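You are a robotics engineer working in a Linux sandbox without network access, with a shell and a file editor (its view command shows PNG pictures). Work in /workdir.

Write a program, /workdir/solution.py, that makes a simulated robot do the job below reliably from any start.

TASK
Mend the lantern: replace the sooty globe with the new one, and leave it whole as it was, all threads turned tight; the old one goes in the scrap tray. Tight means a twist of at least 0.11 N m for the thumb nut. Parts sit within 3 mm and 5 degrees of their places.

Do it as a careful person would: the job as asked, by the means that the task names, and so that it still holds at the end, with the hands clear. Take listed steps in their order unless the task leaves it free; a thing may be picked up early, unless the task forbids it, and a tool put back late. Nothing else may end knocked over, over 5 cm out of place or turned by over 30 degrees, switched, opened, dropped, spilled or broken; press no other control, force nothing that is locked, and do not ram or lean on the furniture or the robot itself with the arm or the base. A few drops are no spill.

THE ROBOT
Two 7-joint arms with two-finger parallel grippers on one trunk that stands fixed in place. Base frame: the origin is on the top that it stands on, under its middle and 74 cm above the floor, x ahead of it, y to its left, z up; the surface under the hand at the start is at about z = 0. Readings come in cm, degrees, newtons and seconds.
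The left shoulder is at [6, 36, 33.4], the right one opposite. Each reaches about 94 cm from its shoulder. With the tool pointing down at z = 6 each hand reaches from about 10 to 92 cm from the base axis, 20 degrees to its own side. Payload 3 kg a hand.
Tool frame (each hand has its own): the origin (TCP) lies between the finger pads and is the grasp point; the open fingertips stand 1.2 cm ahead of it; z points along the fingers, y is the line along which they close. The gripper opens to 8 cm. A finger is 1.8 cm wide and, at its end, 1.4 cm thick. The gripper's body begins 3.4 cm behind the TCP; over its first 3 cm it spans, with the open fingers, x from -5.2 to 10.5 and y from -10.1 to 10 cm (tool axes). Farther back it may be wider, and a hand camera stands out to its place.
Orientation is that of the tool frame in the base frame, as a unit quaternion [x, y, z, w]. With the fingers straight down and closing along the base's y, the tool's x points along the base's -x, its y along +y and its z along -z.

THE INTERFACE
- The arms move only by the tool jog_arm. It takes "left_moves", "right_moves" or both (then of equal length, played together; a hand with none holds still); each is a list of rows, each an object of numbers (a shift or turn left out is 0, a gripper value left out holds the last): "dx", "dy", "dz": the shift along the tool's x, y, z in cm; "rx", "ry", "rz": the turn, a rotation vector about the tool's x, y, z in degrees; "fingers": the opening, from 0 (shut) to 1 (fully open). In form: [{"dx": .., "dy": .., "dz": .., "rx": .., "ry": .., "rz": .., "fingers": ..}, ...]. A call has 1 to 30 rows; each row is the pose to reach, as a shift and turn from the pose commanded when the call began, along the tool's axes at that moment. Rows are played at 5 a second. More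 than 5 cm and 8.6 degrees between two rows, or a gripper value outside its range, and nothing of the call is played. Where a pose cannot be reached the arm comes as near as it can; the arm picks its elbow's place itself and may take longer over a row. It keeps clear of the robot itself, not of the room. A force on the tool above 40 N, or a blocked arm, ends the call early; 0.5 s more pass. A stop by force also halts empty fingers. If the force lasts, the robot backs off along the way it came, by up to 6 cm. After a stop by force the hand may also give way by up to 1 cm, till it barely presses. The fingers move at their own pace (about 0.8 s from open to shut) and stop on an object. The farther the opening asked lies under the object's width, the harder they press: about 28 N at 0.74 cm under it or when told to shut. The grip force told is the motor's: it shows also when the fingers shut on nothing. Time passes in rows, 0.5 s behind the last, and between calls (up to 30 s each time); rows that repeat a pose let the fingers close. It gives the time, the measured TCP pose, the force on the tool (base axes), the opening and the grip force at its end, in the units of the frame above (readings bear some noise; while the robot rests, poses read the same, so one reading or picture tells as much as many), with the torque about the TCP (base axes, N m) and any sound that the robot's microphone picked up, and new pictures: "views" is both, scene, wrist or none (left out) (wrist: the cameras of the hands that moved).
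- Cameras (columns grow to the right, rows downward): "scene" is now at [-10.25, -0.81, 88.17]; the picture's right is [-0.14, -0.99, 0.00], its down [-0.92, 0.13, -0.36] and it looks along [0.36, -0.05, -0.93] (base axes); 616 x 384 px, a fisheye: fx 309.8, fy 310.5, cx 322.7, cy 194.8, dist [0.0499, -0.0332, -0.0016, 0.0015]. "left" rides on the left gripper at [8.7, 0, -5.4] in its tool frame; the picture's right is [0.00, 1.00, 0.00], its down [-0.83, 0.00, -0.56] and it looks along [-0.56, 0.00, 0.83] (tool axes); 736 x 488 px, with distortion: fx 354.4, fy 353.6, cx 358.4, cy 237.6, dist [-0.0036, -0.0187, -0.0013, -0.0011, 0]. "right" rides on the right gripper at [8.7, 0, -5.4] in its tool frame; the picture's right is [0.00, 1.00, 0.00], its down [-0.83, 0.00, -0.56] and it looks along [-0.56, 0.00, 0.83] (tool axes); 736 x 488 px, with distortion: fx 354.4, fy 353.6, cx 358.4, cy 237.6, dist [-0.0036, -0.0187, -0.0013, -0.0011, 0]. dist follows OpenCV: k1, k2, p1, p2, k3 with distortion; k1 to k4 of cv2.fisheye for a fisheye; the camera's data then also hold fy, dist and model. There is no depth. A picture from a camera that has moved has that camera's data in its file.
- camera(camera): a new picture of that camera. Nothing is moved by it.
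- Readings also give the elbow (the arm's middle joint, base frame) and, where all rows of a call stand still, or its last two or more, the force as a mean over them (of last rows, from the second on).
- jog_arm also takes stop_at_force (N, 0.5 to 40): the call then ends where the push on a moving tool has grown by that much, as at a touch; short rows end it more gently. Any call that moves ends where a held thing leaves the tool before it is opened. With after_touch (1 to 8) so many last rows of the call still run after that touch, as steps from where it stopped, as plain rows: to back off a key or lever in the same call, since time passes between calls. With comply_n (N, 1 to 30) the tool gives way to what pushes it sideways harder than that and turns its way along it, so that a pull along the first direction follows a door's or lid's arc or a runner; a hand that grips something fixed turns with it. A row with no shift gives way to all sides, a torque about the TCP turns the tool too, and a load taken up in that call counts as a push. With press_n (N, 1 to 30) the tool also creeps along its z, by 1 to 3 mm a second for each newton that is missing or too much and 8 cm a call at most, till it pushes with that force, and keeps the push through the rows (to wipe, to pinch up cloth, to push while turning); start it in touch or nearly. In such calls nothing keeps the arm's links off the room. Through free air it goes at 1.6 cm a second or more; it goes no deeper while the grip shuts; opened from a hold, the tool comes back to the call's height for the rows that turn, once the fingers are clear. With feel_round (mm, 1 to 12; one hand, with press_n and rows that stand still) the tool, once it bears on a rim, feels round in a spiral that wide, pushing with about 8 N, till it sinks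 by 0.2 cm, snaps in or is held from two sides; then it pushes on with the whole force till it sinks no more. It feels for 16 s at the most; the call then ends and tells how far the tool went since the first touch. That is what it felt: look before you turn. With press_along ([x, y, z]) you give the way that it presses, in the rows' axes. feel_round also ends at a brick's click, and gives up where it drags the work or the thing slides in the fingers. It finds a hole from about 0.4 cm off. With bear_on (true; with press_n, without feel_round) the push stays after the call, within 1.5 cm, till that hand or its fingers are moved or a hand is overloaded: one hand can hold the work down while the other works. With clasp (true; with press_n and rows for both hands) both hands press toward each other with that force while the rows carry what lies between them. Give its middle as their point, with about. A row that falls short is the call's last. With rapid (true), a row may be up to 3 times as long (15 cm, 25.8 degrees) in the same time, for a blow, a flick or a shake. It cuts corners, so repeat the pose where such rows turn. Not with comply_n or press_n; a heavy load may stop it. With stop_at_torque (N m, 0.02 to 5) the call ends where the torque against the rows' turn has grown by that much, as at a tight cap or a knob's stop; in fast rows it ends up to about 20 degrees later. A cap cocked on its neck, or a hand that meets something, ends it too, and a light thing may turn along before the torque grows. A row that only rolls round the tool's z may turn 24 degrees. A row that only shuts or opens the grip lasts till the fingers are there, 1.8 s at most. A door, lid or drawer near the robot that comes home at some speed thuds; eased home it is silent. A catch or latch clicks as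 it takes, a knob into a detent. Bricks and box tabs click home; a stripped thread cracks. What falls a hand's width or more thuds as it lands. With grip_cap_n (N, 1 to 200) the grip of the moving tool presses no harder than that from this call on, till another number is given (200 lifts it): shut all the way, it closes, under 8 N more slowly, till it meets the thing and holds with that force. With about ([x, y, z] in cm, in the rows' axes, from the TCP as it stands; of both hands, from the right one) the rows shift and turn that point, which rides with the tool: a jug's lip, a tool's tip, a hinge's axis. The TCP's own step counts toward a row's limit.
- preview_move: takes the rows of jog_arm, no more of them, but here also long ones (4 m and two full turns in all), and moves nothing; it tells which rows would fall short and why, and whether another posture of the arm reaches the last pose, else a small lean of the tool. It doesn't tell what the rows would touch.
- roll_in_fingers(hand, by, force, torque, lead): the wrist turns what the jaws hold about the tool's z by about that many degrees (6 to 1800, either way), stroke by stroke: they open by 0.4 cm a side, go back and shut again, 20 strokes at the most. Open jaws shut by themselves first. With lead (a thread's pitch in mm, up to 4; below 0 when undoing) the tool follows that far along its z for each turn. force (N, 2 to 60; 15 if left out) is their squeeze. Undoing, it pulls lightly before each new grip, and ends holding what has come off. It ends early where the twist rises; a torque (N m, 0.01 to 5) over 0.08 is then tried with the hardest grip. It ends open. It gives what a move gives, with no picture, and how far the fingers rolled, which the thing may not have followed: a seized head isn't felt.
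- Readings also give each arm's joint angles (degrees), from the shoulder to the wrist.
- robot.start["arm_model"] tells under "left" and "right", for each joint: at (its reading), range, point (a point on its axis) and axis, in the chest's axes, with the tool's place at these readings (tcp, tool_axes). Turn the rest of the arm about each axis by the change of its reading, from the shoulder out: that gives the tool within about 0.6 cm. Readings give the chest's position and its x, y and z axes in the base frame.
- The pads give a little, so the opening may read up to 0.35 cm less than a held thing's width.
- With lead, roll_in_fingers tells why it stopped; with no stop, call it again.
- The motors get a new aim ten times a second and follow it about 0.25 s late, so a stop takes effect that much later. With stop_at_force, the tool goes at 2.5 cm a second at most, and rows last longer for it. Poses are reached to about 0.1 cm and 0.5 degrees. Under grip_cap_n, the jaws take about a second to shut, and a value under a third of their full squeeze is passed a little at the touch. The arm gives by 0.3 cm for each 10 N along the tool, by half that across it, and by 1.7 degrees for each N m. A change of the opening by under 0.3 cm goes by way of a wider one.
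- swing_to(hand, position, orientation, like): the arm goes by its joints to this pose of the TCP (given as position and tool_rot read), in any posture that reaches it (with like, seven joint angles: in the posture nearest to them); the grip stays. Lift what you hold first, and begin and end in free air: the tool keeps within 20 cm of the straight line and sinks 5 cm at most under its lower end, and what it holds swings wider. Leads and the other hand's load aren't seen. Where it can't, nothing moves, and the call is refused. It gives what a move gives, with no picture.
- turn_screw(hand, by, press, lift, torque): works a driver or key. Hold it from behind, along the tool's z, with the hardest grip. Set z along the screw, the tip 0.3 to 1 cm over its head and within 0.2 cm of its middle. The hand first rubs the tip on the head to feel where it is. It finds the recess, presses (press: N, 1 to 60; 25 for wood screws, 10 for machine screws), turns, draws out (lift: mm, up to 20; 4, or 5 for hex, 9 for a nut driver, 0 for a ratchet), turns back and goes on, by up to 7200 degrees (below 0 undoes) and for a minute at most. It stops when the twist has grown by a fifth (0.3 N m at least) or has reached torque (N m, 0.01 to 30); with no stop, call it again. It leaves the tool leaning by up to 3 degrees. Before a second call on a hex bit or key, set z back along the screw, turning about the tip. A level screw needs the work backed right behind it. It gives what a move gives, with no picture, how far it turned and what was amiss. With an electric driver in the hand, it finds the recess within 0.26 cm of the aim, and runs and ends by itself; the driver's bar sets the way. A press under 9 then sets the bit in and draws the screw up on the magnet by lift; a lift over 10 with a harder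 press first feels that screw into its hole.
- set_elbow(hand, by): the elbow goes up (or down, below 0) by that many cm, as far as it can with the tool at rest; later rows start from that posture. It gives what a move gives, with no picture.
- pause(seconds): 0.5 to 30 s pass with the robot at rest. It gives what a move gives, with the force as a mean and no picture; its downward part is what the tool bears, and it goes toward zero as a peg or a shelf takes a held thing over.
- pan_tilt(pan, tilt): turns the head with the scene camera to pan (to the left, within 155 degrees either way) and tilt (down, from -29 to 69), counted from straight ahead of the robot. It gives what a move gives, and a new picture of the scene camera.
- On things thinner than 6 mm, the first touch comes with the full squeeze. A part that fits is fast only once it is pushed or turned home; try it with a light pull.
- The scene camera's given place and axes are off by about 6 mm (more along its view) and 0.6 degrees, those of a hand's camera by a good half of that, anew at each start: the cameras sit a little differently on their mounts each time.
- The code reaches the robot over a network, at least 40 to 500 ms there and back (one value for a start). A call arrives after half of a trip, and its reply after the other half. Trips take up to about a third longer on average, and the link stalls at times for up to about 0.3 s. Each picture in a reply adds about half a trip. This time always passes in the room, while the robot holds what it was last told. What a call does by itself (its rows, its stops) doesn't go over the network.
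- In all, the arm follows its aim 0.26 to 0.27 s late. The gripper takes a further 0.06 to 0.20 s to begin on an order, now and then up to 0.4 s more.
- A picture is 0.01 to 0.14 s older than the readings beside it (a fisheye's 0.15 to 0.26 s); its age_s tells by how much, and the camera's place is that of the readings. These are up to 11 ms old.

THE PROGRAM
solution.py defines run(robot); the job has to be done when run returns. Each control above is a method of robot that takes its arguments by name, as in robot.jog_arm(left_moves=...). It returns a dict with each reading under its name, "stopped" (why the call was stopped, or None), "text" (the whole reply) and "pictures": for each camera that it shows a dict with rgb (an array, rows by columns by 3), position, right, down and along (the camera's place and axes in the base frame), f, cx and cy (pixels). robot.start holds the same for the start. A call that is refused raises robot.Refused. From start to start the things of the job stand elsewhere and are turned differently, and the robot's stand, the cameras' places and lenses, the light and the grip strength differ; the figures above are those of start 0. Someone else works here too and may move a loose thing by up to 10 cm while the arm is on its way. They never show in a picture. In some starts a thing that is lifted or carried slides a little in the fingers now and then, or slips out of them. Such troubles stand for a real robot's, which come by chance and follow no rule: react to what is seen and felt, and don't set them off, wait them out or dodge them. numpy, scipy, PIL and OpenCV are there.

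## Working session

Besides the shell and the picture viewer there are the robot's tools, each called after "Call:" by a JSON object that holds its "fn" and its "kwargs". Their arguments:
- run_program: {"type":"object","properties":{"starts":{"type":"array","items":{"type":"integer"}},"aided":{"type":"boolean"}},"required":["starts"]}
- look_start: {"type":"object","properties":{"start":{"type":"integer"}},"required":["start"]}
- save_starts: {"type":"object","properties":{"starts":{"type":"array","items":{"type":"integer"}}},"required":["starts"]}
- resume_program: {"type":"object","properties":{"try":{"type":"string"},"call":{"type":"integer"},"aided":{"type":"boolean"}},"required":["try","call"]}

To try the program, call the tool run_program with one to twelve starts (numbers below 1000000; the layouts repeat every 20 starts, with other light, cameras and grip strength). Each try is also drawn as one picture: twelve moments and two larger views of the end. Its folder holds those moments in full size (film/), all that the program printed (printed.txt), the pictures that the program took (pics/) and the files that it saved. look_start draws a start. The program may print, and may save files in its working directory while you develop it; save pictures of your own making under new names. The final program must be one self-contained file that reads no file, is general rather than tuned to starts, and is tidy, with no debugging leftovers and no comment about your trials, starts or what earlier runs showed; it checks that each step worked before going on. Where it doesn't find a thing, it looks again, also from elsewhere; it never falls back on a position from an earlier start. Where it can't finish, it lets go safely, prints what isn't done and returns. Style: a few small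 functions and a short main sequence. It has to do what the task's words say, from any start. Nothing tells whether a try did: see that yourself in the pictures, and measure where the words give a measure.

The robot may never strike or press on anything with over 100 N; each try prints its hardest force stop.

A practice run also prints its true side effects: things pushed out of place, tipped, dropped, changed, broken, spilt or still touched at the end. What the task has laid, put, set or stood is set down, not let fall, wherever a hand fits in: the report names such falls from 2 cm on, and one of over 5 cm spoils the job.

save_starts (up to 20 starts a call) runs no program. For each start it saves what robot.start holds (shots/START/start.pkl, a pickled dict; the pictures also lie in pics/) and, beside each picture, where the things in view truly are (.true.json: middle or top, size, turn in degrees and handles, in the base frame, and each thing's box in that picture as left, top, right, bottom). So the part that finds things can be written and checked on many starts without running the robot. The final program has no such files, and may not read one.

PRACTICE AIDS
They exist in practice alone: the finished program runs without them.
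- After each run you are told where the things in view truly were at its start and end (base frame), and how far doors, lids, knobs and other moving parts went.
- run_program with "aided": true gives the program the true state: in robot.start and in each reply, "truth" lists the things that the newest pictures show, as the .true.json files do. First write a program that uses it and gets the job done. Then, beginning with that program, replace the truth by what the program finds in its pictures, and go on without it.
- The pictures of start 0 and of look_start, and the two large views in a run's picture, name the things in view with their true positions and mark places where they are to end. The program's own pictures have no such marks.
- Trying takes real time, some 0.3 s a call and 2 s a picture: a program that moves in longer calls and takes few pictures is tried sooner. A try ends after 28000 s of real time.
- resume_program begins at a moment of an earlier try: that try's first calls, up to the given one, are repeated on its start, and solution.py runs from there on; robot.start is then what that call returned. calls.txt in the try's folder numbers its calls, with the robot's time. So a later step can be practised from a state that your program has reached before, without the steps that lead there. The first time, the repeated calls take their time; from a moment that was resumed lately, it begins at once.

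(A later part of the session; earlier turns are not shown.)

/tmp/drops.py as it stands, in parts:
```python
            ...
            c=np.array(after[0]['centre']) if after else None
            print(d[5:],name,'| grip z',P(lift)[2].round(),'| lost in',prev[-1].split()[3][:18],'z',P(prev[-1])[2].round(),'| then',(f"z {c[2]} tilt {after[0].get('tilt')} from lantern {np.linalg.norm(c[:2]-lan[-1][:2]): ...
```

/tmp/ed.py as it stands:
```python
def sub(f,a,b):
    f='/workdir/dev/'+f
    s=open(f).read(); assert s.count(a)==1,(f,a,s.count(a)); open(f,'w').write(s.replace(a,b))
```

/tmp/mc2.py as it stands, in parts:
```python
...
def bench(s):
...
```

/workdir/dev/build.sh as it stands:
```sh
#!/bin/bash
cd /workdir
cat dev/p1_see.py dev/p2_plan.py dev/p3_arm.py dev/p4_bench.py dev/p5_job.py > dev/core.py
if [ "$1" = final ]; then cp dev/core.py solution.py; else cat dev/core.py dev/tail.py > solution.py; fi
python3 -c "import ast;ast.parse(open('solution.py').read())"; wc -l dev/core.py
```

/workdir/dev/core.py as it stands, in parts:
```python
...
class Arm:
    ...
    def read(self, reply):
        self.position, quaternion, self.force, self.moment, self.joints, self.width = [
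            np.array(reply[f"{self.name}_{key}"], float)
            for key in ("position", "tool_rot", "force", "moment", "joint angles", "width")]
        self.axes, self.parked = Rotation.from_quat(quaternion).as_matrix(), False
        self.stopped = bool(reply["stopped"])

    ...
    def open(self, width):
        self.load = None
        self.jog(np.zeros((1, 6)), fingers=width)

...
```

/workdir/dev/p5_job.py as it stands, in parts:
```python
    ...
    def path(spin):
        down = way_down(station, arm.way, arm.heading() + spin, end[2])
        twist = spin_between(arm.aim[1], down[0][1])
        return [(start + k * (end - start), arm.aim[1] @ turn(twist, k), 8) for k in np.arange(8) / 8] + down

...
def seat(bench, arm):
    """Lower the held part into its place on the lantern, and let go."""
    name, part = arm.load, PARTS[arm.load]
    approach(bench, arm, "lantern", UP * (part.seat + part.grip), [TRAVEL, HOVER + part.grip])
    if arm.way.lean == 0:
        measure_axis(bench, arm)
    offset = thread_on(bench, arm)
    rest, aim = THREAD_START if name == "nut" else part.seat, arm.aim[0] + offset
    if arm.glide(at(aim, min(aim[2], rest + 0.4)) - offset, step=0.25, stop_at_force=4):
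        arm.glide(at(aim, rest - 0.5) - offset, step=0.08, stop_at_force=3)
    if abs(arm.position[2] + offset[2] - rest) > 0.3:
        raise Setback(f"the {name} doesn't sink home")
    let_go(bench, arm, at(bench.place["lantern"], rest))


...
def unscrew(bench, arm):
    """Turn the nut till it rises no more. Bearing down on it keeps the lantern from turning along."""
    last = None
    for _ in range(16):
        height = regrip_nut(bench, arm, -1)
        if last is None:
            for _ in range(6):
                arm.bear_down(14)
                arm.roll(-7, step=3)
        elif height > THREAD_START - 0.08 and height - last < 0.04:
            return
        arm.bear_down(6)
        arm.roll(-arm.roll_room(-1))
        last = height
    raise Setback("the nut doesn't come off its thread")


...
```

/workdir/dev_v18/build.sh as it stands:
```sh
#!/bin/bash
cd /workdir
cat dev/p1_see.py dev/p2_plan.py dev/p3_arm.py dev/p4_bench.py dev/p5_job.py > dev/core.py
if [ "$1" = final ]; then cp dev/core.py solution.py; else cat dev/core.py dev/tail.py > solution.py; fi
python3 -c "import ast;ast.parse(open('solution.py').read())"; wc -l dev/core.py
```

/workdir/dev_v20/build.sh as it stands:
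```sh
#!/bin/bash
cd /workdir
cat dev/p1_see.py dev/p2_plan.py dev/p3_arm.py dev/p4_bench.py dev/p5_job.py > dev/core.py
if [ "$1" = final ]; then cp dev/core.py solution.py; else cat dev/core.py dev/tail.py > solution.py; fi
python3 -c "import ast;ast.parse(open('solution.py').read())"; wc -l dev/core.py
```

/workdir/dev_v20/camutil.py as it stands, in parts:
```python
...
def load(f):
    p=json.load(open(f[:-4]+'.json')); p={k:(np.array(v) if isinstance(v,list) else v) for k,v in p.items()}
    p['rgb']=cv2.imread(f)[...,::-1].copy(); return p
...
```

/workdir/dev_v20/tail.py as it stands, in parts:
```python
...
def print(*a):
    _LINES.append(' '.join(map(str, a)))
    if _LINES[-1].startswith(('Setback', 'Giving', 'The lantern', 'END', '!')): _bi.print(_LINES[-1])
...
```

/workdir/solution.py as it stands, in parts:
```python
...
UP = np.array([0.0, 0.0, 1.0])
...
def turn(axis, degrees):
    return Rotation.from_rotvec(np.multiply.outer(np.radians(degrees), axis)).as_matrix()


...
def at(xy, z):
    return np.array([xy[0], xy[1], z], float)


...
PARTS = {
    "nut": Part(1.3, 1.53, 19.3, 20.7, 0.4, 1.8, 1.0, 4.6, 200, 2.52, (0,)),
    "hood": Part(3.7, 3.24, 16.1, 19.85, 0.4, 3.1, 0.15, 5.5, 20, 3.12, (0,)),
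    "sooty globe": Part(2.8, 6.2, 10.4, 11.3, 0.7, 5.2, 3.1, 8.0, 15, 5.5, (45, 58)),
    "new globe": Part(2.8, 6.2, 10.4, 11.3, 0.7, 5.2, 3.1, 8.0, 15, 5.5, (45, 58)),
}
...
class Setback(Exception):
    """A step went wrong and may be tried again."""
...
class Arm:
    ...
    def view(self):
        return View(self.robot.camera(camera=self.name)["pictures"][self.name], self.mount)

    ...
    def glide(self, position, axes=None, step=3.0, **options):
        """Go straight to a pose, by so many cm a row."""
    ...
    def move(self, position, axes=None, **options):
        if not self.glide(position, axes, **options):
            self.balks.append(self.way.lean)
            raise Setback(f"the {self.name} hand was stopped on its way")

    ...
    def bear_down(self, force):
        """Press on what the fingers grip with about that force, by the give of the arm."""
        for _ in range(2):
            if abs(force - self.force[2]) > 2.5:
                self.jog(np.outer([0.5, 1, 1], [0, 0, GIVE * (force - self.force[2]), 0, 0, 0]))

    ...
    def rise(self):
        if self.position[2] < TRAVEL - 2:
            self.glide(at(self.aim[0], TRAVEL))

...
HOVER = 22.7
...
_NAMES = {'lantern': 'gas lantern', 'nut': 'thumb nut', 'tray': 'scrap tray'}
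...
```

```bash
cd /workdir; grep -B13 -A3 "Setback: the hood" runs/023_start44/log.txt | cut -c1-165; python3 - <<'E'
import pickle
for s in (50,47):
  L=pickle.load(open(f'runs/023_start{s}/log.pkl','rb')); last=None; M={m[0]:m[3] for m in L['moves']}
  for v in L['views']:
    t=v['truth'].get('gas lantern')
    if t and (last is None or abs(t['yaw']-last[0])>1.5 or abs(t['centre'][1]-last[1])>0.25):
        last=t['yaw'],t['centre'][1]; print(s,v['call'],M.get(v['call']-1),t['centre'],t['yaw'])
E
```

```text
        fit examine v[44] lantern [26.85 16.88  0.    0.    0.  ] seen 0.25 err [ 0.05 -0.02 -0.05] tilt 0 yaw -90.0
      sight v44 call 245 lantern True score 0.53 [26.85 16.88  0.  ] lie 0 0.0 true [26.8  16.9   0.05] tilt 0
247  500.7 r roll<measure_axis        p[26.82 16.85 25.85] F[ 0.2 -0.4 -0.6] Mz-0.04 w3.17 g17.6 q7 -76 
249  503.7 r roll<measure_axis        p[26.77 16.91 25.9 ] F[-0.1 -0.6  0.1] Mz-0.04 w3.17 g18.0 q7 12 
        fit seat v[45, 46] lantern [26.87 16.91  0.    0.    0.  ] seen 0.28 err [ 0.07  0.01 -0.05] tilt 0 yaw -90.0
250  505.1 r thread_on<seat           p[26.87 16.93 25.85] F[ 0.3 -0.4  0.6] Mz0.03 w3.17 g18.2 q7 12 
        fit pose_in_hand v[47] hood [26.87 16.87 22.71  0.04 -0.19] seen 0.98 err [-0.03 -0.03  0.01] tilt 0 yaw -90.0
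252  507.2 r thread_on<seat           p[26.74 16.92 24.85] F[-0.5 -1.1 -1.3] Mz-0.02 w3.17 g17.7 q7 13 
253  509.2 r thread_on<seat           p[26.78 17.01 23.36] F[-0.2  0.2 -0.6] Mz-0.04 w3.17 g17.8 q7 13 
254  511.3 r thread_on<seat           p[26.88 16.92 23.04] F[-0.4  0.1 -0.6] Mz0.02 w3.17 g18.1 q7 13 stopped in row 6 (right hand): the force on the tool changed by
255  512.6 r thread_on<seat           p[26.97 16.92 23.22] F[ 0.  -0.1 -0.4] Mz0.0 w3.17 g17.7 q7 13 
256  515.2 r thread_on<seat           p[26.83 17.07 22.57] F[-0.9 -1.5 -0.4] Mz0.01 w3.17 g17.7 q7 14 
257  517.3 r seat<put_on              p[26.81 17.09 21.74] F[-0.5 -1.3 -1. ] Mz0.04 w3.17 g17.3 q7 14 stopped in row 6 (right hand): the force on the tool changed by
Setback: the hood doesn't sink home.
   options lantern [('right', 0, 0), ('left', 0, 0)] [np.float64(6.0)]
259  521.5 r carry_over<go_over       p[26.82 16.97 25.78] F[-0.3 -0.2 -1.1] Mz0.02 w3.17 g17.7 q7 12 
260  524.9 r carry_over<go_over       p[ 38.   -12.96  25.74] F[-0.6 -0.6 -0.6] Mz0.0 w3.17 g18.1 q7 -13 
50 4 None [21.6, -3.5, 10.4] -72.0
50 69 ['roll', 'regrip_nut'] [21.6, -3.2, 10.4] -65.0
50 77 ['roll', 'regrip_nut'] [21.5, -3.0, 10.4] -62.0
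50 85 ['roll', 'regrip_nut'] [21.4, -2.7, 10.4] -57.0
50 93 ['roll', 'regrip_nut'] [21.3, -2.5, 10.4] -53.0
50 101 ['roll', 'regrip_nut'] [21.2, -2.2, 10.4] -48.0
50 109 ['roll', 'regrip_nut'] [21.2, -2.0, 10.4] -44.0
50 119 ['roll', 'regrip_nut'] [21.2, -1.9, 10.4] -41.0
50 128 ['roll', 'regrip_nut'] [21.2, -1.7, 10.4] -38.0
50 364 ['roll', 'regrip_nut'] [21.4, -1.7, 10.4] -40.0
50 421 ['bear_down', 'snug_up'] [21.7, -1.9, 10.4] -45.0
47 4 None [24.2, 9.6, 10.4] -114.0
47 64 ['roll', 'regrip_nut'] [24.4, 10.0, 10.4] -103.0
47 82 ['roll', 'regrip_nut'] [24.5, 10.3, 10.4] -99.0
47 90 ['roll', 'regrip_nut'] [24.5, 10.5, 10.4] -97.0
47 114 ['roll', 'regrip_nut'] [24.4, 10.6, 10.4] -95.0
47 316 ['roll', 'regrip_nut'] [24.4, 10.8, 10.4] -97.0
47 325 ['roll', 'regrip_nut'] [24.5, 11.0, 10.4] -100.0
47 351 ['roll', 'regrip_nut'] [24.5, 11.1, 10.4] -102.0
```

```bash
cd /workdir; sed -n '/^ 6[2-9] /,/^ 86 /p' runs/023_start50/log.txt | grep -v "fit " | cut -c1-120 | head -26; python3 - <<'E'
import pickle,glob,re
for d in sorted(glob.glob('runs/02[23]_*')):
  L=pickle.load(open(d+'/log.pkl','rb'))
  Y=[v['truth']['gas lantern']['yaw'] for v in L['views'] if 'gas lantern' in v['truth']]
  F=[float(re.search(r'F\[(.*?)\]',l).group(1).split()[2]) for l in open(d+'/log.txt') if ' roll<unscrew' in l][6:]
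  print(d[5:],'max turn',max(Y)-Y[0],'end',Y[-1]-Y[0],'Fz',F)
E
```

```text
 62  102.3 r roll<unscrew             p[21.64 -3.28 20.98] F[ 0.4  1.1 13.8] Mz-0.09 w2.44 g41.9 q7 56 
 63  103.8 r roll<unscrew             p[21.64 -3.28 20.97] F[-0.9 -2.6 15.4] Mz-0.05 w2.44 g42.1 q7 49 
 64  105.1 r bear_down<unscrew        p[21.63 -3.29 20.98] F[0.7 1.8 4.1] Mz-0.01 w2.44 g41.7 q7 49 
 65  108.2 r roll<unscrew             p[21.55 -3.27 21.09] F[0.7 2.4 5.4] Mz0.03 w2.44 g42.0 q7 -172 
 66  109.5 r bear_down<regrip_nut     p[21.63 -3.31 21.1 ] F[-0.5  2.8  2.2] Mz0.01 w2.44 g41.7 q7 -172 
 67  110.5 r open<regrip_nut          p[21.52 -3.41 20.97] F[0.6 0.  0.1] Mz0.02 w4.23 g0.0 q7 -172 
 68  114.0 r roll<regrip_nut          p[21.44 -3.39 20.97] F[0.3 0.1 0.4] Mz-0.04 w4.23 g0.0 q7 79 
 70  115.4 r regrip_nut<unscrew       p[21.43 -3.13 21.11] F[-0.7 -0.3  0.2] Mz0.03 w4.23 g0.0 q7 79 
 71  116.8 r close_on<regrip_nut      p[21.44 -3.13 21.1 ] F[-0.7  1.1  0.8] Mz0.0 w2.48 g42.5 q7 79 
 72  118.1 r bear_down<unscrew        p[21.44 -3.12 21.1 ] F[ 0.1 -2.1  5.8] Mz0.07 w2.48 g41.9 q7 79 
 73  121.6 r roll<unscrew             p[21.54 -3.03 21.2 ] F[0.  3.2 6.7] Mz0.02 w2.48 g42.5 q7 -169 
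 74  122.9 r bear_down<regrip_nut     p[21.5  -3.08 21.22] F[ 0.2  1.9 -0.4] Mz-0.03 w2.48 g41.7 q7 -169 
 75  123.9 r open<regrip_nut          p[21.5  -3.09 21.22] F[-0.7  0.5 -0.2] Mz-0.01 w4.25 g0.1 q7 -169 
 76  127.5 r roll<regrip_nut          p[21.45 -3.11 21.19] F[-0.2  0.4  0.1] Mz-0.01 w4.25 g0.0 q7 79 
 78  129.0 r regrip_nut<unscrew       p[21.43 -2.95 21.17] F[0.2 0.2 0.2] Mz0.0 w4.25 g0.0 q7 79 
 79  130.4 r close_on<regrip_nut      p[21.42 -2.96 21.17] F[-0.2 -0.3  0.4] Mz-0.02 w2.45 g41.9 q7 79 
 80  131.7 r bear_down<unscrew        p[21.45 -2.9  21.18] F[-0.5 -3.   6.2] Mz-0.02 w2.45 g41.5 q7 79 
 81  135.2 r roll<unscrew             p[21.47 -2.83 21.28] F[-0.6  2.7  6.2] Mz0.01 w2.45 g41.7 q7 -170 
 82  136.4 r bear_down<regrip_nut     p[21.4  -2.93 21.31] F[0.8 1.4 0.8] Mz0.03 w2.45 g42.2 q7 -170 
 83  137.5 r open<regrip_nut          p[21.41 -2.94 21.27] F[ 0.2 -0.7  1.4] Mz0.04 w4.26 g0.0 q7 -170 
 84  141.0 r roll<regrip_nut          p[21.5  -2.87 21.21] F[ 0.   0.8 -0.4] Mz0.01 w4.26 g0.1 q7 80 
 86  142.3 r regrip_nut<unscrew       p[21.33 -2.68 21.29] F[-0.2 -0.3 -0.5] Mz-0.04 w4.26 g0.1 q7 80 
022_start13 max turn 4.0 end -11.0 Fz [6.1, 7.4, 6.3, 8.5, 6.9, 6.7, 9.4, 5.1, 4.0]
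022_start17 max turn 7.0 end 6.0 Fz [7.2, 6.1, 6.6, 8.1, 5.7, 8.6, 4.2, 3.9, 4.5]
022_start18 max turn 8.0 end 5.0 Fz [8.3, 9.5, 7.5, 7.4, 5.3, 4.0, 9.8, 7.4, 3.5]
022_start19 max turn 7.0 end 0.0 Fz [8.6, 12.5, 5.6, 12.6, 8.7, 11.5, 8.7, 8.8, 5.2, 6.1]
022_start23 max turn 5.0 end 2.0 Fz [8.0, 7.2, 8.4, 11.5, 8.4, 3.8, 10.4, 5.2, 5.4]
022_start32 max turn 6.0 end -1.0 Fz [6.4, 5.8, 7.0, 6.6, 5.6, 6.2, 6.3, 6.7, 6.4]
022_start6 max turn 10.0 end 3.0 Fz [9.2, 7.3, 4.5, 5.2, 7.6, 8.0, 10.9, 10.8, 6.3]
022_start9 max turn 8.0 end 1.0 Fz [6.4, 9.0, 5.8, 7.4, 10.4, 5.1, 5.2, 7.3, 5.3]
023_start40 max turn 14.0 end 10.0 Fz [10.4, 6.0, 4.6, 9.4, 7.0, 7.4, 8.4, 6.8, 7.7]
023_start41 max turn 5.0 end -1.0 Fz [8.8, 7.9, 4.3, 5.6, 5.2, 4.7, 5.0, 7.6]
023_start42 max turn 13.0 end 9.0 Fz [10.4, 5.6, 9.4, 8.1, 10.2, 6.9, 4.8, 5.9]
023_start43 max turn 7.0 end 2.0 Fz [8.4, 7.3, 7.0, 10.9, 6.8, 8.7, 7.9, 2.2]
023_start44 max turn 7.0 end 0.0 Fz [11.3, 6.5, 4.4, 8.1, 7.3, 9.4, 4.5, 7.9, 6.4]
023_start45 max turn 4.0 end -2.0 Fz [7.5, 6.2, 7.0, 6.2, 6.5, 6.0, 5.5, 6.6, 6.3]
023_start47 max turn 19.0 end 12.0 Fz [9.1, 5.6, 3.9, 7.2, 5.7, 7.3, 6.7, 6.5]
023_start48 max turn 11.0 end 4.0 Fz [9.4, 7.9, 4.7, 6.7, 9.7, 7.8, 7.0, 6.3, 4.6]
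023_start50 max turn 34.0 end 27.0 Fz [5.4, 6.7, 6.2, 6.3, 6.3, 8.1, 7.6, 9.5, 5.4]
023_start51 max turn 5.0 end -5.0 Fz [10.5, 5.9, 8.5, 6.6, 7.4, 6.2, 4.0, 9.7, 5.0]
023_start54 max turn 7.0 end 4.0 Fz [8.9, 9.2, 5.1, 7.9, 6.4, 7.0, 7.0, 8.2]
023_start55 max turn 11.0 end 7.0 Fz [8.0, 6.3, 4.5, 5.5, 4.4, 6.8, 5.5, 2.8, 3.7]
```

```bash
cd /workdir; python3 - <<'E'
import sys; sys.path.insert(0,'/tmp')
from ed import sub
f='p5_job.py'
sub(f,'''    if arm.glide(at(aim, min(aim[2], rest + 0.4)) - offset, step=0.25, stop_at_force=4):
''','''    if any(arm.glide(at(aim, min(aim[2], rest + 0.4)) - offset, step=0.25, stop_at_force=4) for _ in range(3)):
''')
sub(f,'''        arm.bear_down(6)
''','''        arm.bear_down(10)
''')
E
dev/build.sh; echo 'STEPS = STEPS[:2]' >> solution.py
```

```text
1220 dev/core.py
```

Call:
{"fn": "run_program", "kwargs": {"starts": [50,47,17], "aided": true}}

```text
start 50: the program ran to its end; ended at 260 s after 151 calls; force stops 0; side effects: none; picture: runs/024_start50/film.png
truly, at the start (base frame, cm): gas lantern middle [21.6, -3.5, 10.4], turned -72.0 degrees; new globe middle [22.0, 13.1, 3.1], turned -47.0 degrees; hood middle [21.6, -3.5, 17.7], turned -72.0 degrees; thumb nut middle [21.6, -3.5, 20.1], turned -72.0 degrees; sooty globe middle [21.6, -3.5, 13.5], turned -72.0 degrees; scrap tray top [25.9, -24.7, 0.4], turned -113.0 degrees; leaflet middle [50.8, -21.3, 13.3], turned -81.0 degrees
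truly, at the end (base frame, cm): gas lantern middle [21.6, -3.3, 10.4], turned -64.0 degrees; new globe middle [22.0, 13.1, 3.1], turned -47.0 degrees; hood middle [21.6, -3.4, 17.7], turned -63.0 degrees; thumb nut middle [38.1, 11.0, 0.8], turned -167.0 degrees; sooty globe middle [21.6, -3.4, 13.5], turned -64.0 degrees; scrap tray top [25.9, -24.7, 0.4], turned -113.0 degrees
The lantern is mended.
END clock 260.4 calls 151 views 26 cpu 21

start 47: the program ran to its end; ended at 249 s after 138 calls; force stops 0; side effects: none; picture: runs/024_start47/film.png
truly, at the start (base frame, cm): gas lantern middle [24.2, 9.6, 10.4], turned -114.0 degrees; new globe middle [37.2, 14.1, 3.1], turned 128.0 degrees; hood middle [24.2, 9.6, 17.7], turned -114.0 degrees; thumb nut middle [24.2, 9.6, 20.1], turned -114.0 degrees; sooty globe middle [24.2, 9.6, 13.5], turned -114.0 degrees; scrap tray top [33.2, -16.5, 0.4], turned -60.0 degrees; leaflet middle [63.8, -20.8, 13.3], turned -91.0 degrees; scrap tray middle [33.2, -16.5, 1.5], turned -60.0 degrees
truly, at the end (base frame, cm): gas lantern middle [24.6, 9.9, 10.4], turned -104.0 degrees; new globe middle [37.2, 14.1, 3.1], turned 128.0 degrees; hood middle [24.6, 10.0, 17.7], turned -104.0 degrees; thumb nut middle [41.0, 2.1, 0.8], turned 82.0 degrees; sooty globe middle [24.6, 9.9, 13.5], turned -104.0 degrees; scrap tray top [33.2, -16.5, 0.4], turned -60.0 degrees
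The lantern is mended.
END clock 248.9 calls 138 views 24 cpu 21

start 17: the program ran to its end; ended at 235 s after 136 calls; force stops 0; side effects: none; picture: runs/024_start17/film.png
truly, at the start (base frame, cm): gas lantern middle [37.6, -4.8, 10.4], turned -92.0 degrees; new globe middle [13.5, 19.3, 3.1], turned -119.0 degrees; hood middle [37.6, -4.8, 17.7], turned -92.0 degrees; thumb nut middle [37.6, -4.8, 20.1], turned -92.0 degrees; sooty globe middle [37.6, -4.8, 13.5], turned -92.0 degrees; scrap tray top [21.3, -20.0, 0.4], turned -112.0 degrees; leaflet middle [62.2, -14.8, 13.3], turned -85.0 degrees
truly, at the end (base frame, cm): gas lantern middle [37.9, -4.5, 10.4], turned -86.0 degrees; new globe middle [13.5, 19.3, 3.1], turned -119.0 degrees; hood middle [37.9, -4.4, 17.7], turned -86.0 degrees; thumb nut middle [32.0, 23.4, 0.8], turned -95.0 degrees; sooty globe middle [37.9, -4.4, 13.5], turned -85.0 degrees; scrap tray top [21.3, -20.0, 0.4], turned -112.0 degrees
Setback: the nut is no longer between the fingers.
The lantern is mended.
END clock 234.9 calls 136 views 24 cpu 26
```

```bash
cd /workdir; dev/build.sh; python3 - <<'E'
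s=open('/tmp/drops.py').read()
s=s.replace("print(d[5:],name,","T=lambda x: float(x.split()[1])\n            print(d[5:],name,f'after {T(prev[-2])-T(lift):.0f}-{T(prev[-1])-T(lift):.0f}s',")
open('/tmp/drops.py','w').write(s)
E
python3 /tmp/drops.py runs/018* runs/02* 2>&1 | cut -c1-160; grep -h -B6 "Setback: the .* is no longer" runs/023_start55/log.txt runs/023_start50/log.txt runs/022_start6/log.txt | grep " [lr] " | cut -c1-220
```

```text
1220 dev/core.py
018_start10 hood after 2-5s | grip z 3.0 | lost in rise<go_over z 36.0 | then z 1.6 tilt 0 from lantern 30 from grip 1
018_start10 hood after 2-5s | grip z 3.0 | lost in rise<go_over z 36.0 | then z 1.6 tilt 0 from lantern 30 from grip 0
018_start10 thumb nut after 2-4s | grip z 2.0 | lost in rise<go_over z 17.0 | then z 0.8 tilt 0 from lantern 23 from grip 0
018_start17 thumb nut after 2-5s | grip z 22.0 | lost in rise<go_over z 36.0 | then z 0.8 tilt 180 from lantern 17 from grip 17
018_start17 sooty globe after 0-6s | grip z 15.0 | lost in lift<scrap z 25.0 | then z 13.5 tilt 0 from lantern 0 from grip 0
018_start17 thumb nut after 13-15s | grip z 2.0 | lost in roll<measure_axis z 25.0 | then z 0.8 tilt 0 from lantern 16 from grip 29
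018_start17 thumb nut after 2-4s | grip z 2.0 | lost in rise<go_over z 23.0 | then z 0.8 tilt 0 from lantern 15 from grip 0
018_start18 hood after 3-7s | grip z 19.0 | lost in rise<go_over z 36.0 | then z 2.2 tilt 123 from lantern 15 from grip 15
018_start23 hood after 0-4s | grip z 19.0 | lost in lift<take_off z 24.0 | then z 17.7 tilt 0 from lantern 0 from grip 0
018_start32 thumb nut after 2-4s | grip z 2.0 | lost in rise<go_over z 20.0 | then z 0.8 tilt 180 from lantern 23 from grip 4
018_start32 thumb nut after 5-7s | grip z 2.0 | lost in swing<go_over z 36.0 | then z 0.8 tilt 0 from lantern 19 from grip 5
018_start6 new globe after 2-4s | grip z 5.0 | lost in rise<go_over z 32.0 | then z 2.8 tilt 90 from lantern 25 from grip 10
018_start9 hood after 0-4s | grip z 19.0 | lost in lift<take_off z 24.0 | then z 17.7 tilt 0 from lantern 1 from grip 0
018_start9 new globe after 1-3s | grip z 5.0 | lost in rise<go_over z 22.0 | then z 3.1 tilt 0 from lantern 16 from grip 3
018_start9 thumb nut after 1-4s | grip z 2.0 | lost in rise<go_over z 22.0 | then z 0.8 tilt 0 from lantern 24 from grip 0
018_start9 thumb nut after 5-7s | grip z 2.0 | lost in swing<go_over z 40.0 | then z 0.8 tilt 0 from lantern 23 from grip 2
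020_start0 hood after 10-12s | grip z 19.0 | lost in set_down<set_aside z 12.0 | then z 1.6 tilt 0 from lantern 31 from grip 31
022_start17 thumb nut after 10-12s | grip z 22.0 | lost in set_down<set_aside z 5.0 | then z 1.3 tilt 90 from lantern 17 from grip 17
022_start6 hood after 0-4s | grip z 19.0 | lost in lift<take_off z 24.0 | then z 17.7 tilt 0 from lantern 0 from grip 0
023_start50 sooty globe after 0-4s | grip z 16.0 | lost in lift<scrap z 21.0 | then z 13.5 tilt 0 from lantern 1 from grip 0
023_start55 new globe after 2-4s | grip z 5.0 | lost in carry_over<go_over z 21.0 | then z 3.1 tilt 0 from lantern 19 from grip 0
024_start17 thumb nut after 5-8s | grip z 22.0 | lost in carry_over<go_over z 25.0 | then z 0.8 tilt 180 from lantern 29 from grip 28
226  431.4 l close_in<fetch           p[38.3  38.65  8.16] F[ 0.2 -0.8 -0.2] Mz0.0 w7.99 g0.1 q7 12 
227  434.0 l close_in<fetch           p[38.19 38.65  5.18] F[ 0.4 -0.4  0.3] Mz0.01 w7.99 g0.0 q7 10 
228  436.4 l close_on<put_on          p[38.18 38.66  5.18] F[ 0.3 -0.4  0.6] Mz0.03 w5.55 g13.4 q7 10 
229  438.1 l lift<put_on              p[38.15 38.65  6.17] F[-0.1  0.4 -0.4] Mz-0.01 w5.55 g12.7 q7 11 
231  440.8 l carry_over<go_over       p[38.14 38.81 21.04] F[ 0.2  0.2 -0.7] Mz-0.01 w2.58 g0.0 q7 18 stopped in row 7 (left hand): the held thing left the tool; the commanded pose is now the measured one
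180  311.0 r close_in<fetch           p[20.96 -1.82 18.62] F[ 0.5 -0.7  0. ] Mz0.01 w7.98 g0.0 q7 0 
181  313.5 r close_in<fetch           p[21.1  -1.69 15.51] F[-1.5  0.2  0.5] Mz0.01 w7.98 g0.0 q7 0 
182  316.4 r close_on<scrap           p[21.11 -1.68 15.51] F[-0.2  0.4  0.8] Mz-0.01 w5.53 g12.7 q7 0 
183  320.4 r lift<scrap               p[21.07 -1.66 21.46] F[0.2 0.5 0. ] Mz0.01 w3.75 g0.1 q7 0 stopped in row 17 (right hand): the held thing left the tool; the commanded pose is now the measured one
159  303.0 r open<close_in            p[21.65 20.03 23.79] F[-0.9  0.   0.8] Mz-0.05 w5.48 g0.2 q7 -36 
160  304.2 r close_in<fetch           p[21.69 20.01 22.25] F[-0.1 -0.5  0.2] Mz0.02 w5.48 g0.0 q7 -35 
161  306.9 r close_in<fetch           p[21.67 19.86 19.14] F[-0.9  0.3  0.3] Mz0.02 w5.48 g0.1 q7 -33 
162  309.1 r close_on<take_off        p[21.7  19.83 19.15] F[ 0.8  1.8 -0.6] Mz0.02 w3.15 g20.5 q7 -33 
163  313.0 r lift<take_off            p[21.81 19.78 24.2 ] F[-0.5 -0.2  0.1] Mz0.0 w0.21 g0.0 q7 -37 stopped in row 14 (right hand): the held thing left the tool; the commanded pose is now the measured one
```

```bash
cd /workdir; cat > dev/x4.py <<'E'

_dropped = set(); _thread_on = thread_on
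def thread_on(bench, arm):
    name = arm.load
    if name not in _dropped:
        _dropped.add(name)
        rng = np.random.default_rng(int(abs(bench.place['lantern'][0]) * 1000) + len(_dropped))
        off = rng.choice([0, 0, 0, 1, 2, 4]) * turn(UP, rng.uniform(0, 360))[:, 0]
        arm.move(at(bench.place['lantern'] + off, HOVER + PARTS[name].grip)); arm.open(8); arm.rise()
        T = arm.view().picture['truth']; t = T.get(_NAMES.get(name, name), {}); l = T.get('gas lantern', {})
        print('! dropped', name, 'off', np.linalg.norm(off).round(), '->', t.get('centre'), t.get('tilt'), 'lantern', l.get('centre'))
        raise Setback('dropped')
    return _thread_on(bench, arm)
E
dev/build.sh; cat dev/x4.py >> solution.py
```

```text
1220 dev/core.py
```

Call:
{"fn": "run_program", "kwargs": {"starts": [40,41,42,44,48,51], "aided": true}}

```text
start 40: the program ran to its end; ended at 1423 s after 739 calls; force stops 0; side effects: none; picture: runs/025_start40/film.png
truly, at the start (base frame, cm): gas lantern middle [25.0, 5.0, 10.4], turned -98.0 degrees; new globe middle [10.4, 15.8, 3.1], turned 119.0 degrees; hood middle [25.0, 5.0, 17.7], turned -98.0 degrees; thumb nut middle [25.0, 5.0, 20.1], turned -98.0 degrees; sooty globe middle [25.0, 5.0, 13.5], turned -98.0 degrees; scrap tray top [26.4, -11.7, 0.4], turned -83.0 degrees; leaflet middle [56.8, -12.7, 13.3], turned -91.0 degrees
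truly, at the end (base frame, cm): gas lantern middle [25.3, 5.7, 10.4], turned -98.0 degrees; new globe middle [25.3, 5.6, 13.5], turned 67.0 degrees; hood middle [25.3, 5.7, 17.7], turned -113.0 degrees; thumb nut middle [25.3, 5.7, 20.0], turned -67.0 degrees; sooty globe middle [26.0, -12.0, 3.5], turned -149.0 degrees; scrap tray top [26.4, -11.7, 0.4], turned -83.0 degrees
! dropped new globe off 4.0 -> [32.4, 20.6, 2.8] 90 lantern [25.1, 5.4, 10.4]
Setback: dropped.
! dropped hood off 0.0 -> [25.1, 5.3, 17.7] 0 lantern [25.1, 5.3, 10.4]
Setback: dropped.
! dropped nut off 2.0 -> [45.9, -1.7, 0.8] 180 lantern [25.1, 5.3, 10.4]
Setback: dropped.
Setback: the nut isn't where it was.
The lantern is mended.
END clock 1422.9 calls 739 views 143 cpu 203

start 41: the program ran to its end; ended at 730 s after 413 calls; force stops 0; side effects: none; picture: runs/025_start41/film.png
truly, at the start (base frame, cm): gas lantern middle [30.2, 20.5, 10.4], turned -87.0 degrees; new globe middle [32.6, 35.6, 3.1], turned -84.0 degrees; hood middle [30.2, 20.5, 17.7], turned -87.0 degrees; thumb nut middle [30.2, 20.5, 20.1], turned -87.0 degrees; sooty globe middle [30.2, 20.5, 13.5], turned -87.0 degrees; scrap tray top [20.5, 4.0, 0.4], turned -119.0 degrees; leaflet middle [56.7, 4.7, 13.3], turned -111.0 degrees
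truly, at the end (base frame, cm): gas lantern middle [30.5, 20.7, 10.4], turned -80.0 degrees; new globe middle [30.4, 20.8, 13.5], turned -77.0 degrees; hood middle [36.1, -2.6, 2.2], turned 172.0 degrees; thumb nut middle [28.8, -13.0, 0.8], turned -161.0 degrees; sooty globe middle [20.0, 3.9, 3.5], turned -140.0 degrees; scrap tray top [20.5, 4.0, 0.4], turned -119.0 degrees
! dropped new globe off 0.0 -> [30.6, 20.8, 13.5] 0 lantern [30.5, 20.7, 10.4]
Setback: dropped.
! dropped hood off 4.0 -> [39.9, 18.3, 1.6] 180 lantern [30.5, 20.7, 10.4]
Setback: dropped.
Setback: the fingers closed to 0.6 cm, not on the hood.
Setback: the hood isn't where it was.
Setback: the hood isn't where it was.
Setback: the hood isn't where it was.
Setback: no hand has room to get at the hood.
Setback: no hand has room to get at the hood.
Setback: no hand has room to get at the hood.
Setback: no hand has room to get at the hood.
Setback: no hand has room to get at the hood.
Setback: no hand has room to get at the hood.
Setback: no hand has room to get at the hood.
Giving up, as it went wrong too often. Not done: put the hood back, screw the thumb nut tight.
END clock 729.6 calls 413 views 85 cpu 142

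start 42: the program ran to its end; ended at 806 s after 377 calls; force stops 0; side effects: lantern worn was dropped, not set down; picture: runs/025_start42/film.png
truly, at the start (base frame, cm): gas lantern middle [35.7, 2.6, 10.4], turned -96.0 degrees; new globe middle [19.8, 10.5, 3.1], turned 79.0 degrees; hood middle [35.7, 2.6, 17.7], turned -96.0 degrees; thumb nut middle [35.7, 2.6, 20.1], turned -96.0 degrees; sooty globe middle [35.7, 2.6, 13.5], turned -96.0 degrees; scrap tray top [19.6, -4.9, 0.4], turned -84.0 degrees; leaflet middle [53.8, -28.9, 13.3], turned -107.0 degrees
truly, at the end (base frame, cm): gas lantern middle [34.1, 2.4, 10.4], turned -85.0 degrees; new globe middle [19.8, 10.5, 3.1], turned 79.0 degrees; hood middle [34.9, -19.1, 1.6], turned -163.0 degrees; thumb nut middle [31.9, 19.9, 0.8], turned -112.0 degrees; sooty globe middle [22.9, -10.2, 6.1], turned -97.0 degrees; scrap tray top [19.6, -4.9, 0.4], turned -84.0 degrees
Setback: the sooty globe is no longer between the fingers.
Setback: the sooty globe isn't where it was.
Setback: the sooty globe isn't where it was.
Setback: the sooty globe doesn't stay in its place.
Setback: the sooty globe doesn't stay in its place.
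Setback: the sooty globe isn't where it was.
Setback: the sooty globe doesn't stay in its place.
Setback: the sooty globe isn't where it was.
Setback: the sooty globe isn't where it was.
Setback: the sooty globe isn't where it was.
Setback: the sooty globe isn't where it was.
Setback: the sooty globe isn't where it was.
Giving up, as it went wrong too often. Not done: put the sooty globe in the scrap tray, set the new globe in, put the hood back, screw the thumb nut tight.
END clock 805.3 calls 377 views 88 cpu 158

start 44: the program ran to its end; ended at 915 s after 471 calls; force stops 0; side effects: none; picture: runs/025_start44/film.png
truly, at the start (base frame, cm): gas lantern middle [26.6, 16.5, 10.4], turned -97.0 degrees; new globe middle [41.5, 27.6, 3.1], turned 26.0 degrees; hood middle [26.6, 16.5, 17.7], turned -97.0 degrees; thumb nut middle [26.6, 16.5, 20.1], turned -97.0 degrees; sooty globe middle [26.6, 16.5, 13.5], turned -97.0 degrees; scrap tray top [21.1, -0.1, 0.4], turned -91.0 degrees; leaflet middle [59.4, -11.7, 13.3], turned -104.0 degrees
truly, at the end (base frame, cm): gas lantern middle [27.0, 17.6, 10.4], turned -102.0 degrees; new globe middle [26.9, 17.6, 13.5], turned 16.0 degrees; hood middle [27.0, 17.5, 17.7], turned -102.0 degrees; thumb nut middle [27.0, 17.6, 20.0], turned -118.0 degrees; sooty globe middle [21.1, -1.0, 3.5], turned -108.0 degrees; scrap tray top [21.1, -0.1, 0.4], turned -91.0 degrees
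! dropped new globe off 2.0 -> [26.8, 16.9, 13.5] 0 lantern [26.8, 16.9, 10.4]
Setback: dropped.
! dropped hood off 0.0 -> [26.8, 16.9, 17.7] 0 lantern [26.8, 16.9, 10.4]
Setback: dropped.
! dropped nut off 0.0 -> [26.8, 16.9, 20.6] 0 lantern [26.8, 16.9, 10.4]
Setback: dropped.
The lantern is mended.
END clock 914.8 calls 471 views 87 cpu 69

start 48: the program ran to its end; ended at 821 s after 447 calls; force stops 0; side effects: none; picture: runs/025_start48/film.png
truly, at the start (base frame, cm): gas lantern middle [39.2, 0.6, 10.4], turned -108.0 degrees; new globe middle [29.5, 19.4, 3.1], turned 5.0 degrees; hood middle [39.2, 0.6, 17.7], turned -108.0 degrees; thumb nut middle [39.2, 0.6, 20.1], turned -108.0 degrees; sooty globe middle [39.2, 0.6, 13.5], turned -108.0 degrees; scrap tray top [21.3, -10.5, 0.4], turned -56.0 degrees; leaflet middle [62.1, -21.5, 13.3], turned -93.0 degrees
truly, at the end (base frame, cm): gas lantern middle [39.4, 0.9, 10.4], turned -101.0 degrees; new globe middle [39.5, 1.0, 13.5], turned 7.0 degrees; hood middle [33.1, -7.8, 2.2], turned -20.0 degrees; thumb nut middle [38.0, -19.0, 0.8], turned -64.0 degrees; sooty globe middle [21.9, -10.8, 3.5], turned -101.0 degrees; scrap tray top [21.3, -10.5, 0.4], turned -56.0 degrees
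Setback: the sooty globe doesn't come free.
Setback: the sooty globe is no longer between the fingers.
! dropped new globe off 1.0 -> [39.3, 0.8, 13.5] 0 lantern [39.4, 0.9, 10.4]
Setback: dropped.
! dropped hood off 1.0 -> [33.1, -7.8, 2.2] 123 lantern [39.4, 0.9, 10.4]
Setback: dropped.
Setback: the hood isn't where it was.
Setback: the hood isn't where it was.
Setback: the hood isn't where it was.
Setback: the hood isn't where it was.
Setback: the hood isn't where it was.
Setback: the hood isn't where it was.
Setback: the hood isn't where it was.
Setback: the hood isn't where it was.
Setback: the hood isn't where it was.
Setback: the hood isn't where it was.
Setback: the hood isn't where it was.
Giving up, as it went wrong too often. Not done: put the hood back, screw the thumb nut tight.
END clock 821.1 calls 447 views 103 cpu 122

start 51: the program ran to its end; ended at 1476 s after 893 calls; force stops 0; side effects: none; picture: runs/025_start51/film.png
truly, at the start (base frame, cm): gas lantern middle [30.7, 10.1, 10.4], turned -18.0 degrees; new globe middle [27.8, 27.4, 3.1], turned 115.0 degrees; hood middle [30.7, 10.1, 17.7], turned -18.0 degrees; thumb nut middle [30.7, 10.1, 20.1], turned -18.0 degrees; sooty globe middle [30.7, 10.1, 13.5], turned -18.0 degrees; scrap tray top [21.1, -13.1, 0.4], turned -121.0 degrees
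truly, at the end (base frame, cm): gas lantern middle [31.6, 10.3, 10.4], turned -26.0 degrees; new globe middle [31.7, 10.3, 13.5], turned 112.0 degrees; hood middle [31.7, 10.3, 17.7], turned -31.0 degrees; thumb nut middle [31.6, 10.3, 20.0], turned 127.0 degrees; sooty globe middle [20.8, -13.1, 3.5], turned -12.0 degrees; scrap tray top [21.1, -13.1, 0.4], turned -121.0 degrees
! dropped new globe off 0.0 -> [30.9, 10.5, 13.5] 0 lantern [30.9, 10.5, 10.4]
Setback: dropped.
Setback: the new globe doesn't go onto the lantern.
Setback: the new globe doesn't go onto the lantern.
Setback: the new globe is no longer between the fingers.
Setback: the new globe doesn't go onto the lantern.
! dropped hood off 0.0 -> [31.1, 10.8, 17.7] 0 lantern [31.1, 10.8, 10.4]
Setback: dropped.
! dropped nut off 1.0 -> [37.7, 23.6, 0.8] 0 lantern [31.1, 10.8, 10.4]
Setback: dropped.
Setback: the nut is no longer between the fingers.
The lantern is mended.
END clock 1476.3 calls 893 views 134 cpu 123
```

```bash
cd /workdir; awk '/Setback: dropped/{f=1} /go onto the lantern/{if(f)exit} f' runs/025_start51/log.txt | grep -v "thread_on<seat" | cut -c1-150 | tail -22;  awk '/Setback: dropped/{f=1} /go onto the lantern/{if(f)exit} f' runs/025_start51/log.txt | grep "thread_on<seat" | head -6| cut -c1-150; echo; grep -B8 "doesn't come free" runs/025_start48/log.txt | cut -c1-170
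```

```text
282  490.0 l thread_on<thread_on      p[31.29 10.82 16.87] F[ 0.5  0.4 -1.1] Mz0.0 w5.54 g11.9 q7 -1 
283  491.8 l thread_on<thread_on      p[31.34 10.67 16.38] F[0.7 0.3 0.1] Mz0.01 w5.54 g11.7 q7 -0 stopped in row 6 (left hand): the force on the tool
284  493.0 l thread_on<thread_on      p[31.16 10.91 16.82] F[ 1.2  0.9 -0.7] Mz0.01 w5.54 g12.2 q7 -1 
285  495.1 l thread_on<thread_on      p[31.07 10.88 16.39] F[ 0.1 -0.2  0.8] Mz0.0 w5.54 g12.3 q7 -0 stopped in row 7 (left hand): the force on the to
286  496.3 l thread_on<thread_on      p[31.21 10.77 16.91] F[0.  0.1 0.1] Mz-0.04 w5.54 g12.1 q7 -0 
287  498.6 l thread_on<thread_on      p[31.21 10.63 16.29] F[-0.3 -0.8  0.5] Mz-0.02 w5.54 g11.9 q7 -0 stopped in row 9 (left hand): the force on the 
288  499.8 l thread_on<thread_on      p[31.37 10.9  16.88] F[ 0.9  0.7 -0.9] Mz-0.01 w5.54 g12.0 q7 -1 
289  502.0 l thread_on<thread_on      p[31.37 10.86 16.41] F[ 0.2 -0.5  0.2] Mz0.01 w5.54 g12.6 q7 -1 stopped in row 8 (left hand): the force on the t
290  503.2 l thread_on<thread_on      p[31.17 10.96 16.9 ] F[-0.2  0.8 -1.5] Mz0.01 w5.54 g12.4 q7 -1 
291  505.3 l thread_on<thread_on      p[31.13 10.85 16.39] F[0.8 0.5 1.3] Mz0.03 w5.54 g12.0 q7 -0 stopped in row 8 (left hand): the force on the tool
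292  506.6 l thread_on<thread_on      p[31.27 10.67 16.93] F[-0.3  0.5 -1.1] Mz0.0 w5.54 g12.1 q7 -0 
293  508.7 l thread_on<thread_on      p[31.28 10.68 16.39] F[-0.7  0.2 -0.8] Mz0.01 w5.54 g11.9 q7 -0 stopped in row 8 (left hand): the force on the t
294  509.9 l thread_on<thread_on      p[31.22 10.85 16.91] F[0.4 0.4 0.3] Mz0.0 w5.54 g12.5 q7 -1 
295  511.9 l thread_on<thread_on      p[31.32 10.85 16.4 ] F[0.1 0.1 0.6] Mz0.02 w5.54 g11.6 q7 -0 stopped in row 7 (left hand): the force on the tool
296  513.1 l thread_on<thread_on      p[31.06 10.75 16.95] F[ 0.1 -0.1 -1.2] Mz0.02 w5.54 g12.3 q7 -0 
297  515.4 l thread_on<thread_on      p[31.08 10.76 16.33] F[-0.7 -0.6  0.7] Mz-0.03 w5.54 g12.3 q7 -0 stopped in row 9 (left hand): the force on the 
298  516.6 l thread_on<thread_on      p[31.36 10.84 16.83] F[ 0.1  0.4 -0.8] Mz0.0 w5.54 g12.1 q7 -1 
299  518.5 l thread_on<thread_on      p[31.4  10.72 16.4 ] F[-0.1  0.1  0.4] Mz0.02 w5.54 g12.3 q7 -0 stopped in row 7 (left hand): the force on the t
300  519.7 l thread_on<thread_on      p[31.02 10.92 17.01] F[-0.2  0.  -1.3] Mz0.0 w5.54 g12.5 q7 -0 
301  522.0 l thread_on<thread_on      p[31.11 10.96 16.4 ] F[ 0.4 -0.3 -0.4] Mz-0.03 w5.54 g12.2 q7 -0 stopped in row 8 (left hand): the force on the 
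302  523.2 l thread_on<thread_on      p[31.18 10.76 16.95] F[ 0.9 -0.6 -1.7] Mz-0.03 w5.54 g12.6 q7 -0 
303  525.5 l thread_on<thread_on      p[31.25 10.63 16.35] F[-1.1 -0.8 -0.7] Mz0.0 w5.54 g12.3 q7 -0 stopped in row 9 (left hand): the force on the to

      sight v29 call 180 lantern True score 0.47 [39.46  0.81  0.  ] lie 0 0.0 true [39.4   0.8   0.05] tilt 0
        fit examine v[29] sooty globe [39.36  0.88 10.27  0.    0.  ] seen 1.00 err [ 0.06 -0.12 -0.13] tilt 0 yaw -101.0
      sight v29 call 180 sooty globe True score 1.00 [39.36  0.88 10.27] lie 0 0.0 true [39.3  1.  10.4] tilt 0
181  354.6 l close_in<fetch           p[39.41  0.85 18.49] F[ 0.3  0.3 -0.3] Mz-0.03 w7.97 g0.0 q7 1 
182  357.2 l close_in<fetch           p[39.38  0.77 15.43] F[-0.2 -0.3  0.1] Mz0.03 w7.97 g0.0 q7 1 
183  359.6 l close_on<scrap           p[39.38  0.77 15.44] F[ 0.6 -0.9  0.6] Mz0.02 w5.5 g15.0 q7 1 
184  361.1 l lift<scrap               p[39.37  0.79 15.9 ] F[-0.1  0.2 -1.1] Mz0.02 w5.5 g14.3 q7 1 stopped in row 3 (left hand): the force on the tool changed by as much
185  362.7 l lift<scrap               p[39.43  0.93 15.57] F[ 1.  -1.6  0.5] Mz0.01 w5.5 g14.1 q7 1 
Setback: the sooty globe doesn't come free.
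```

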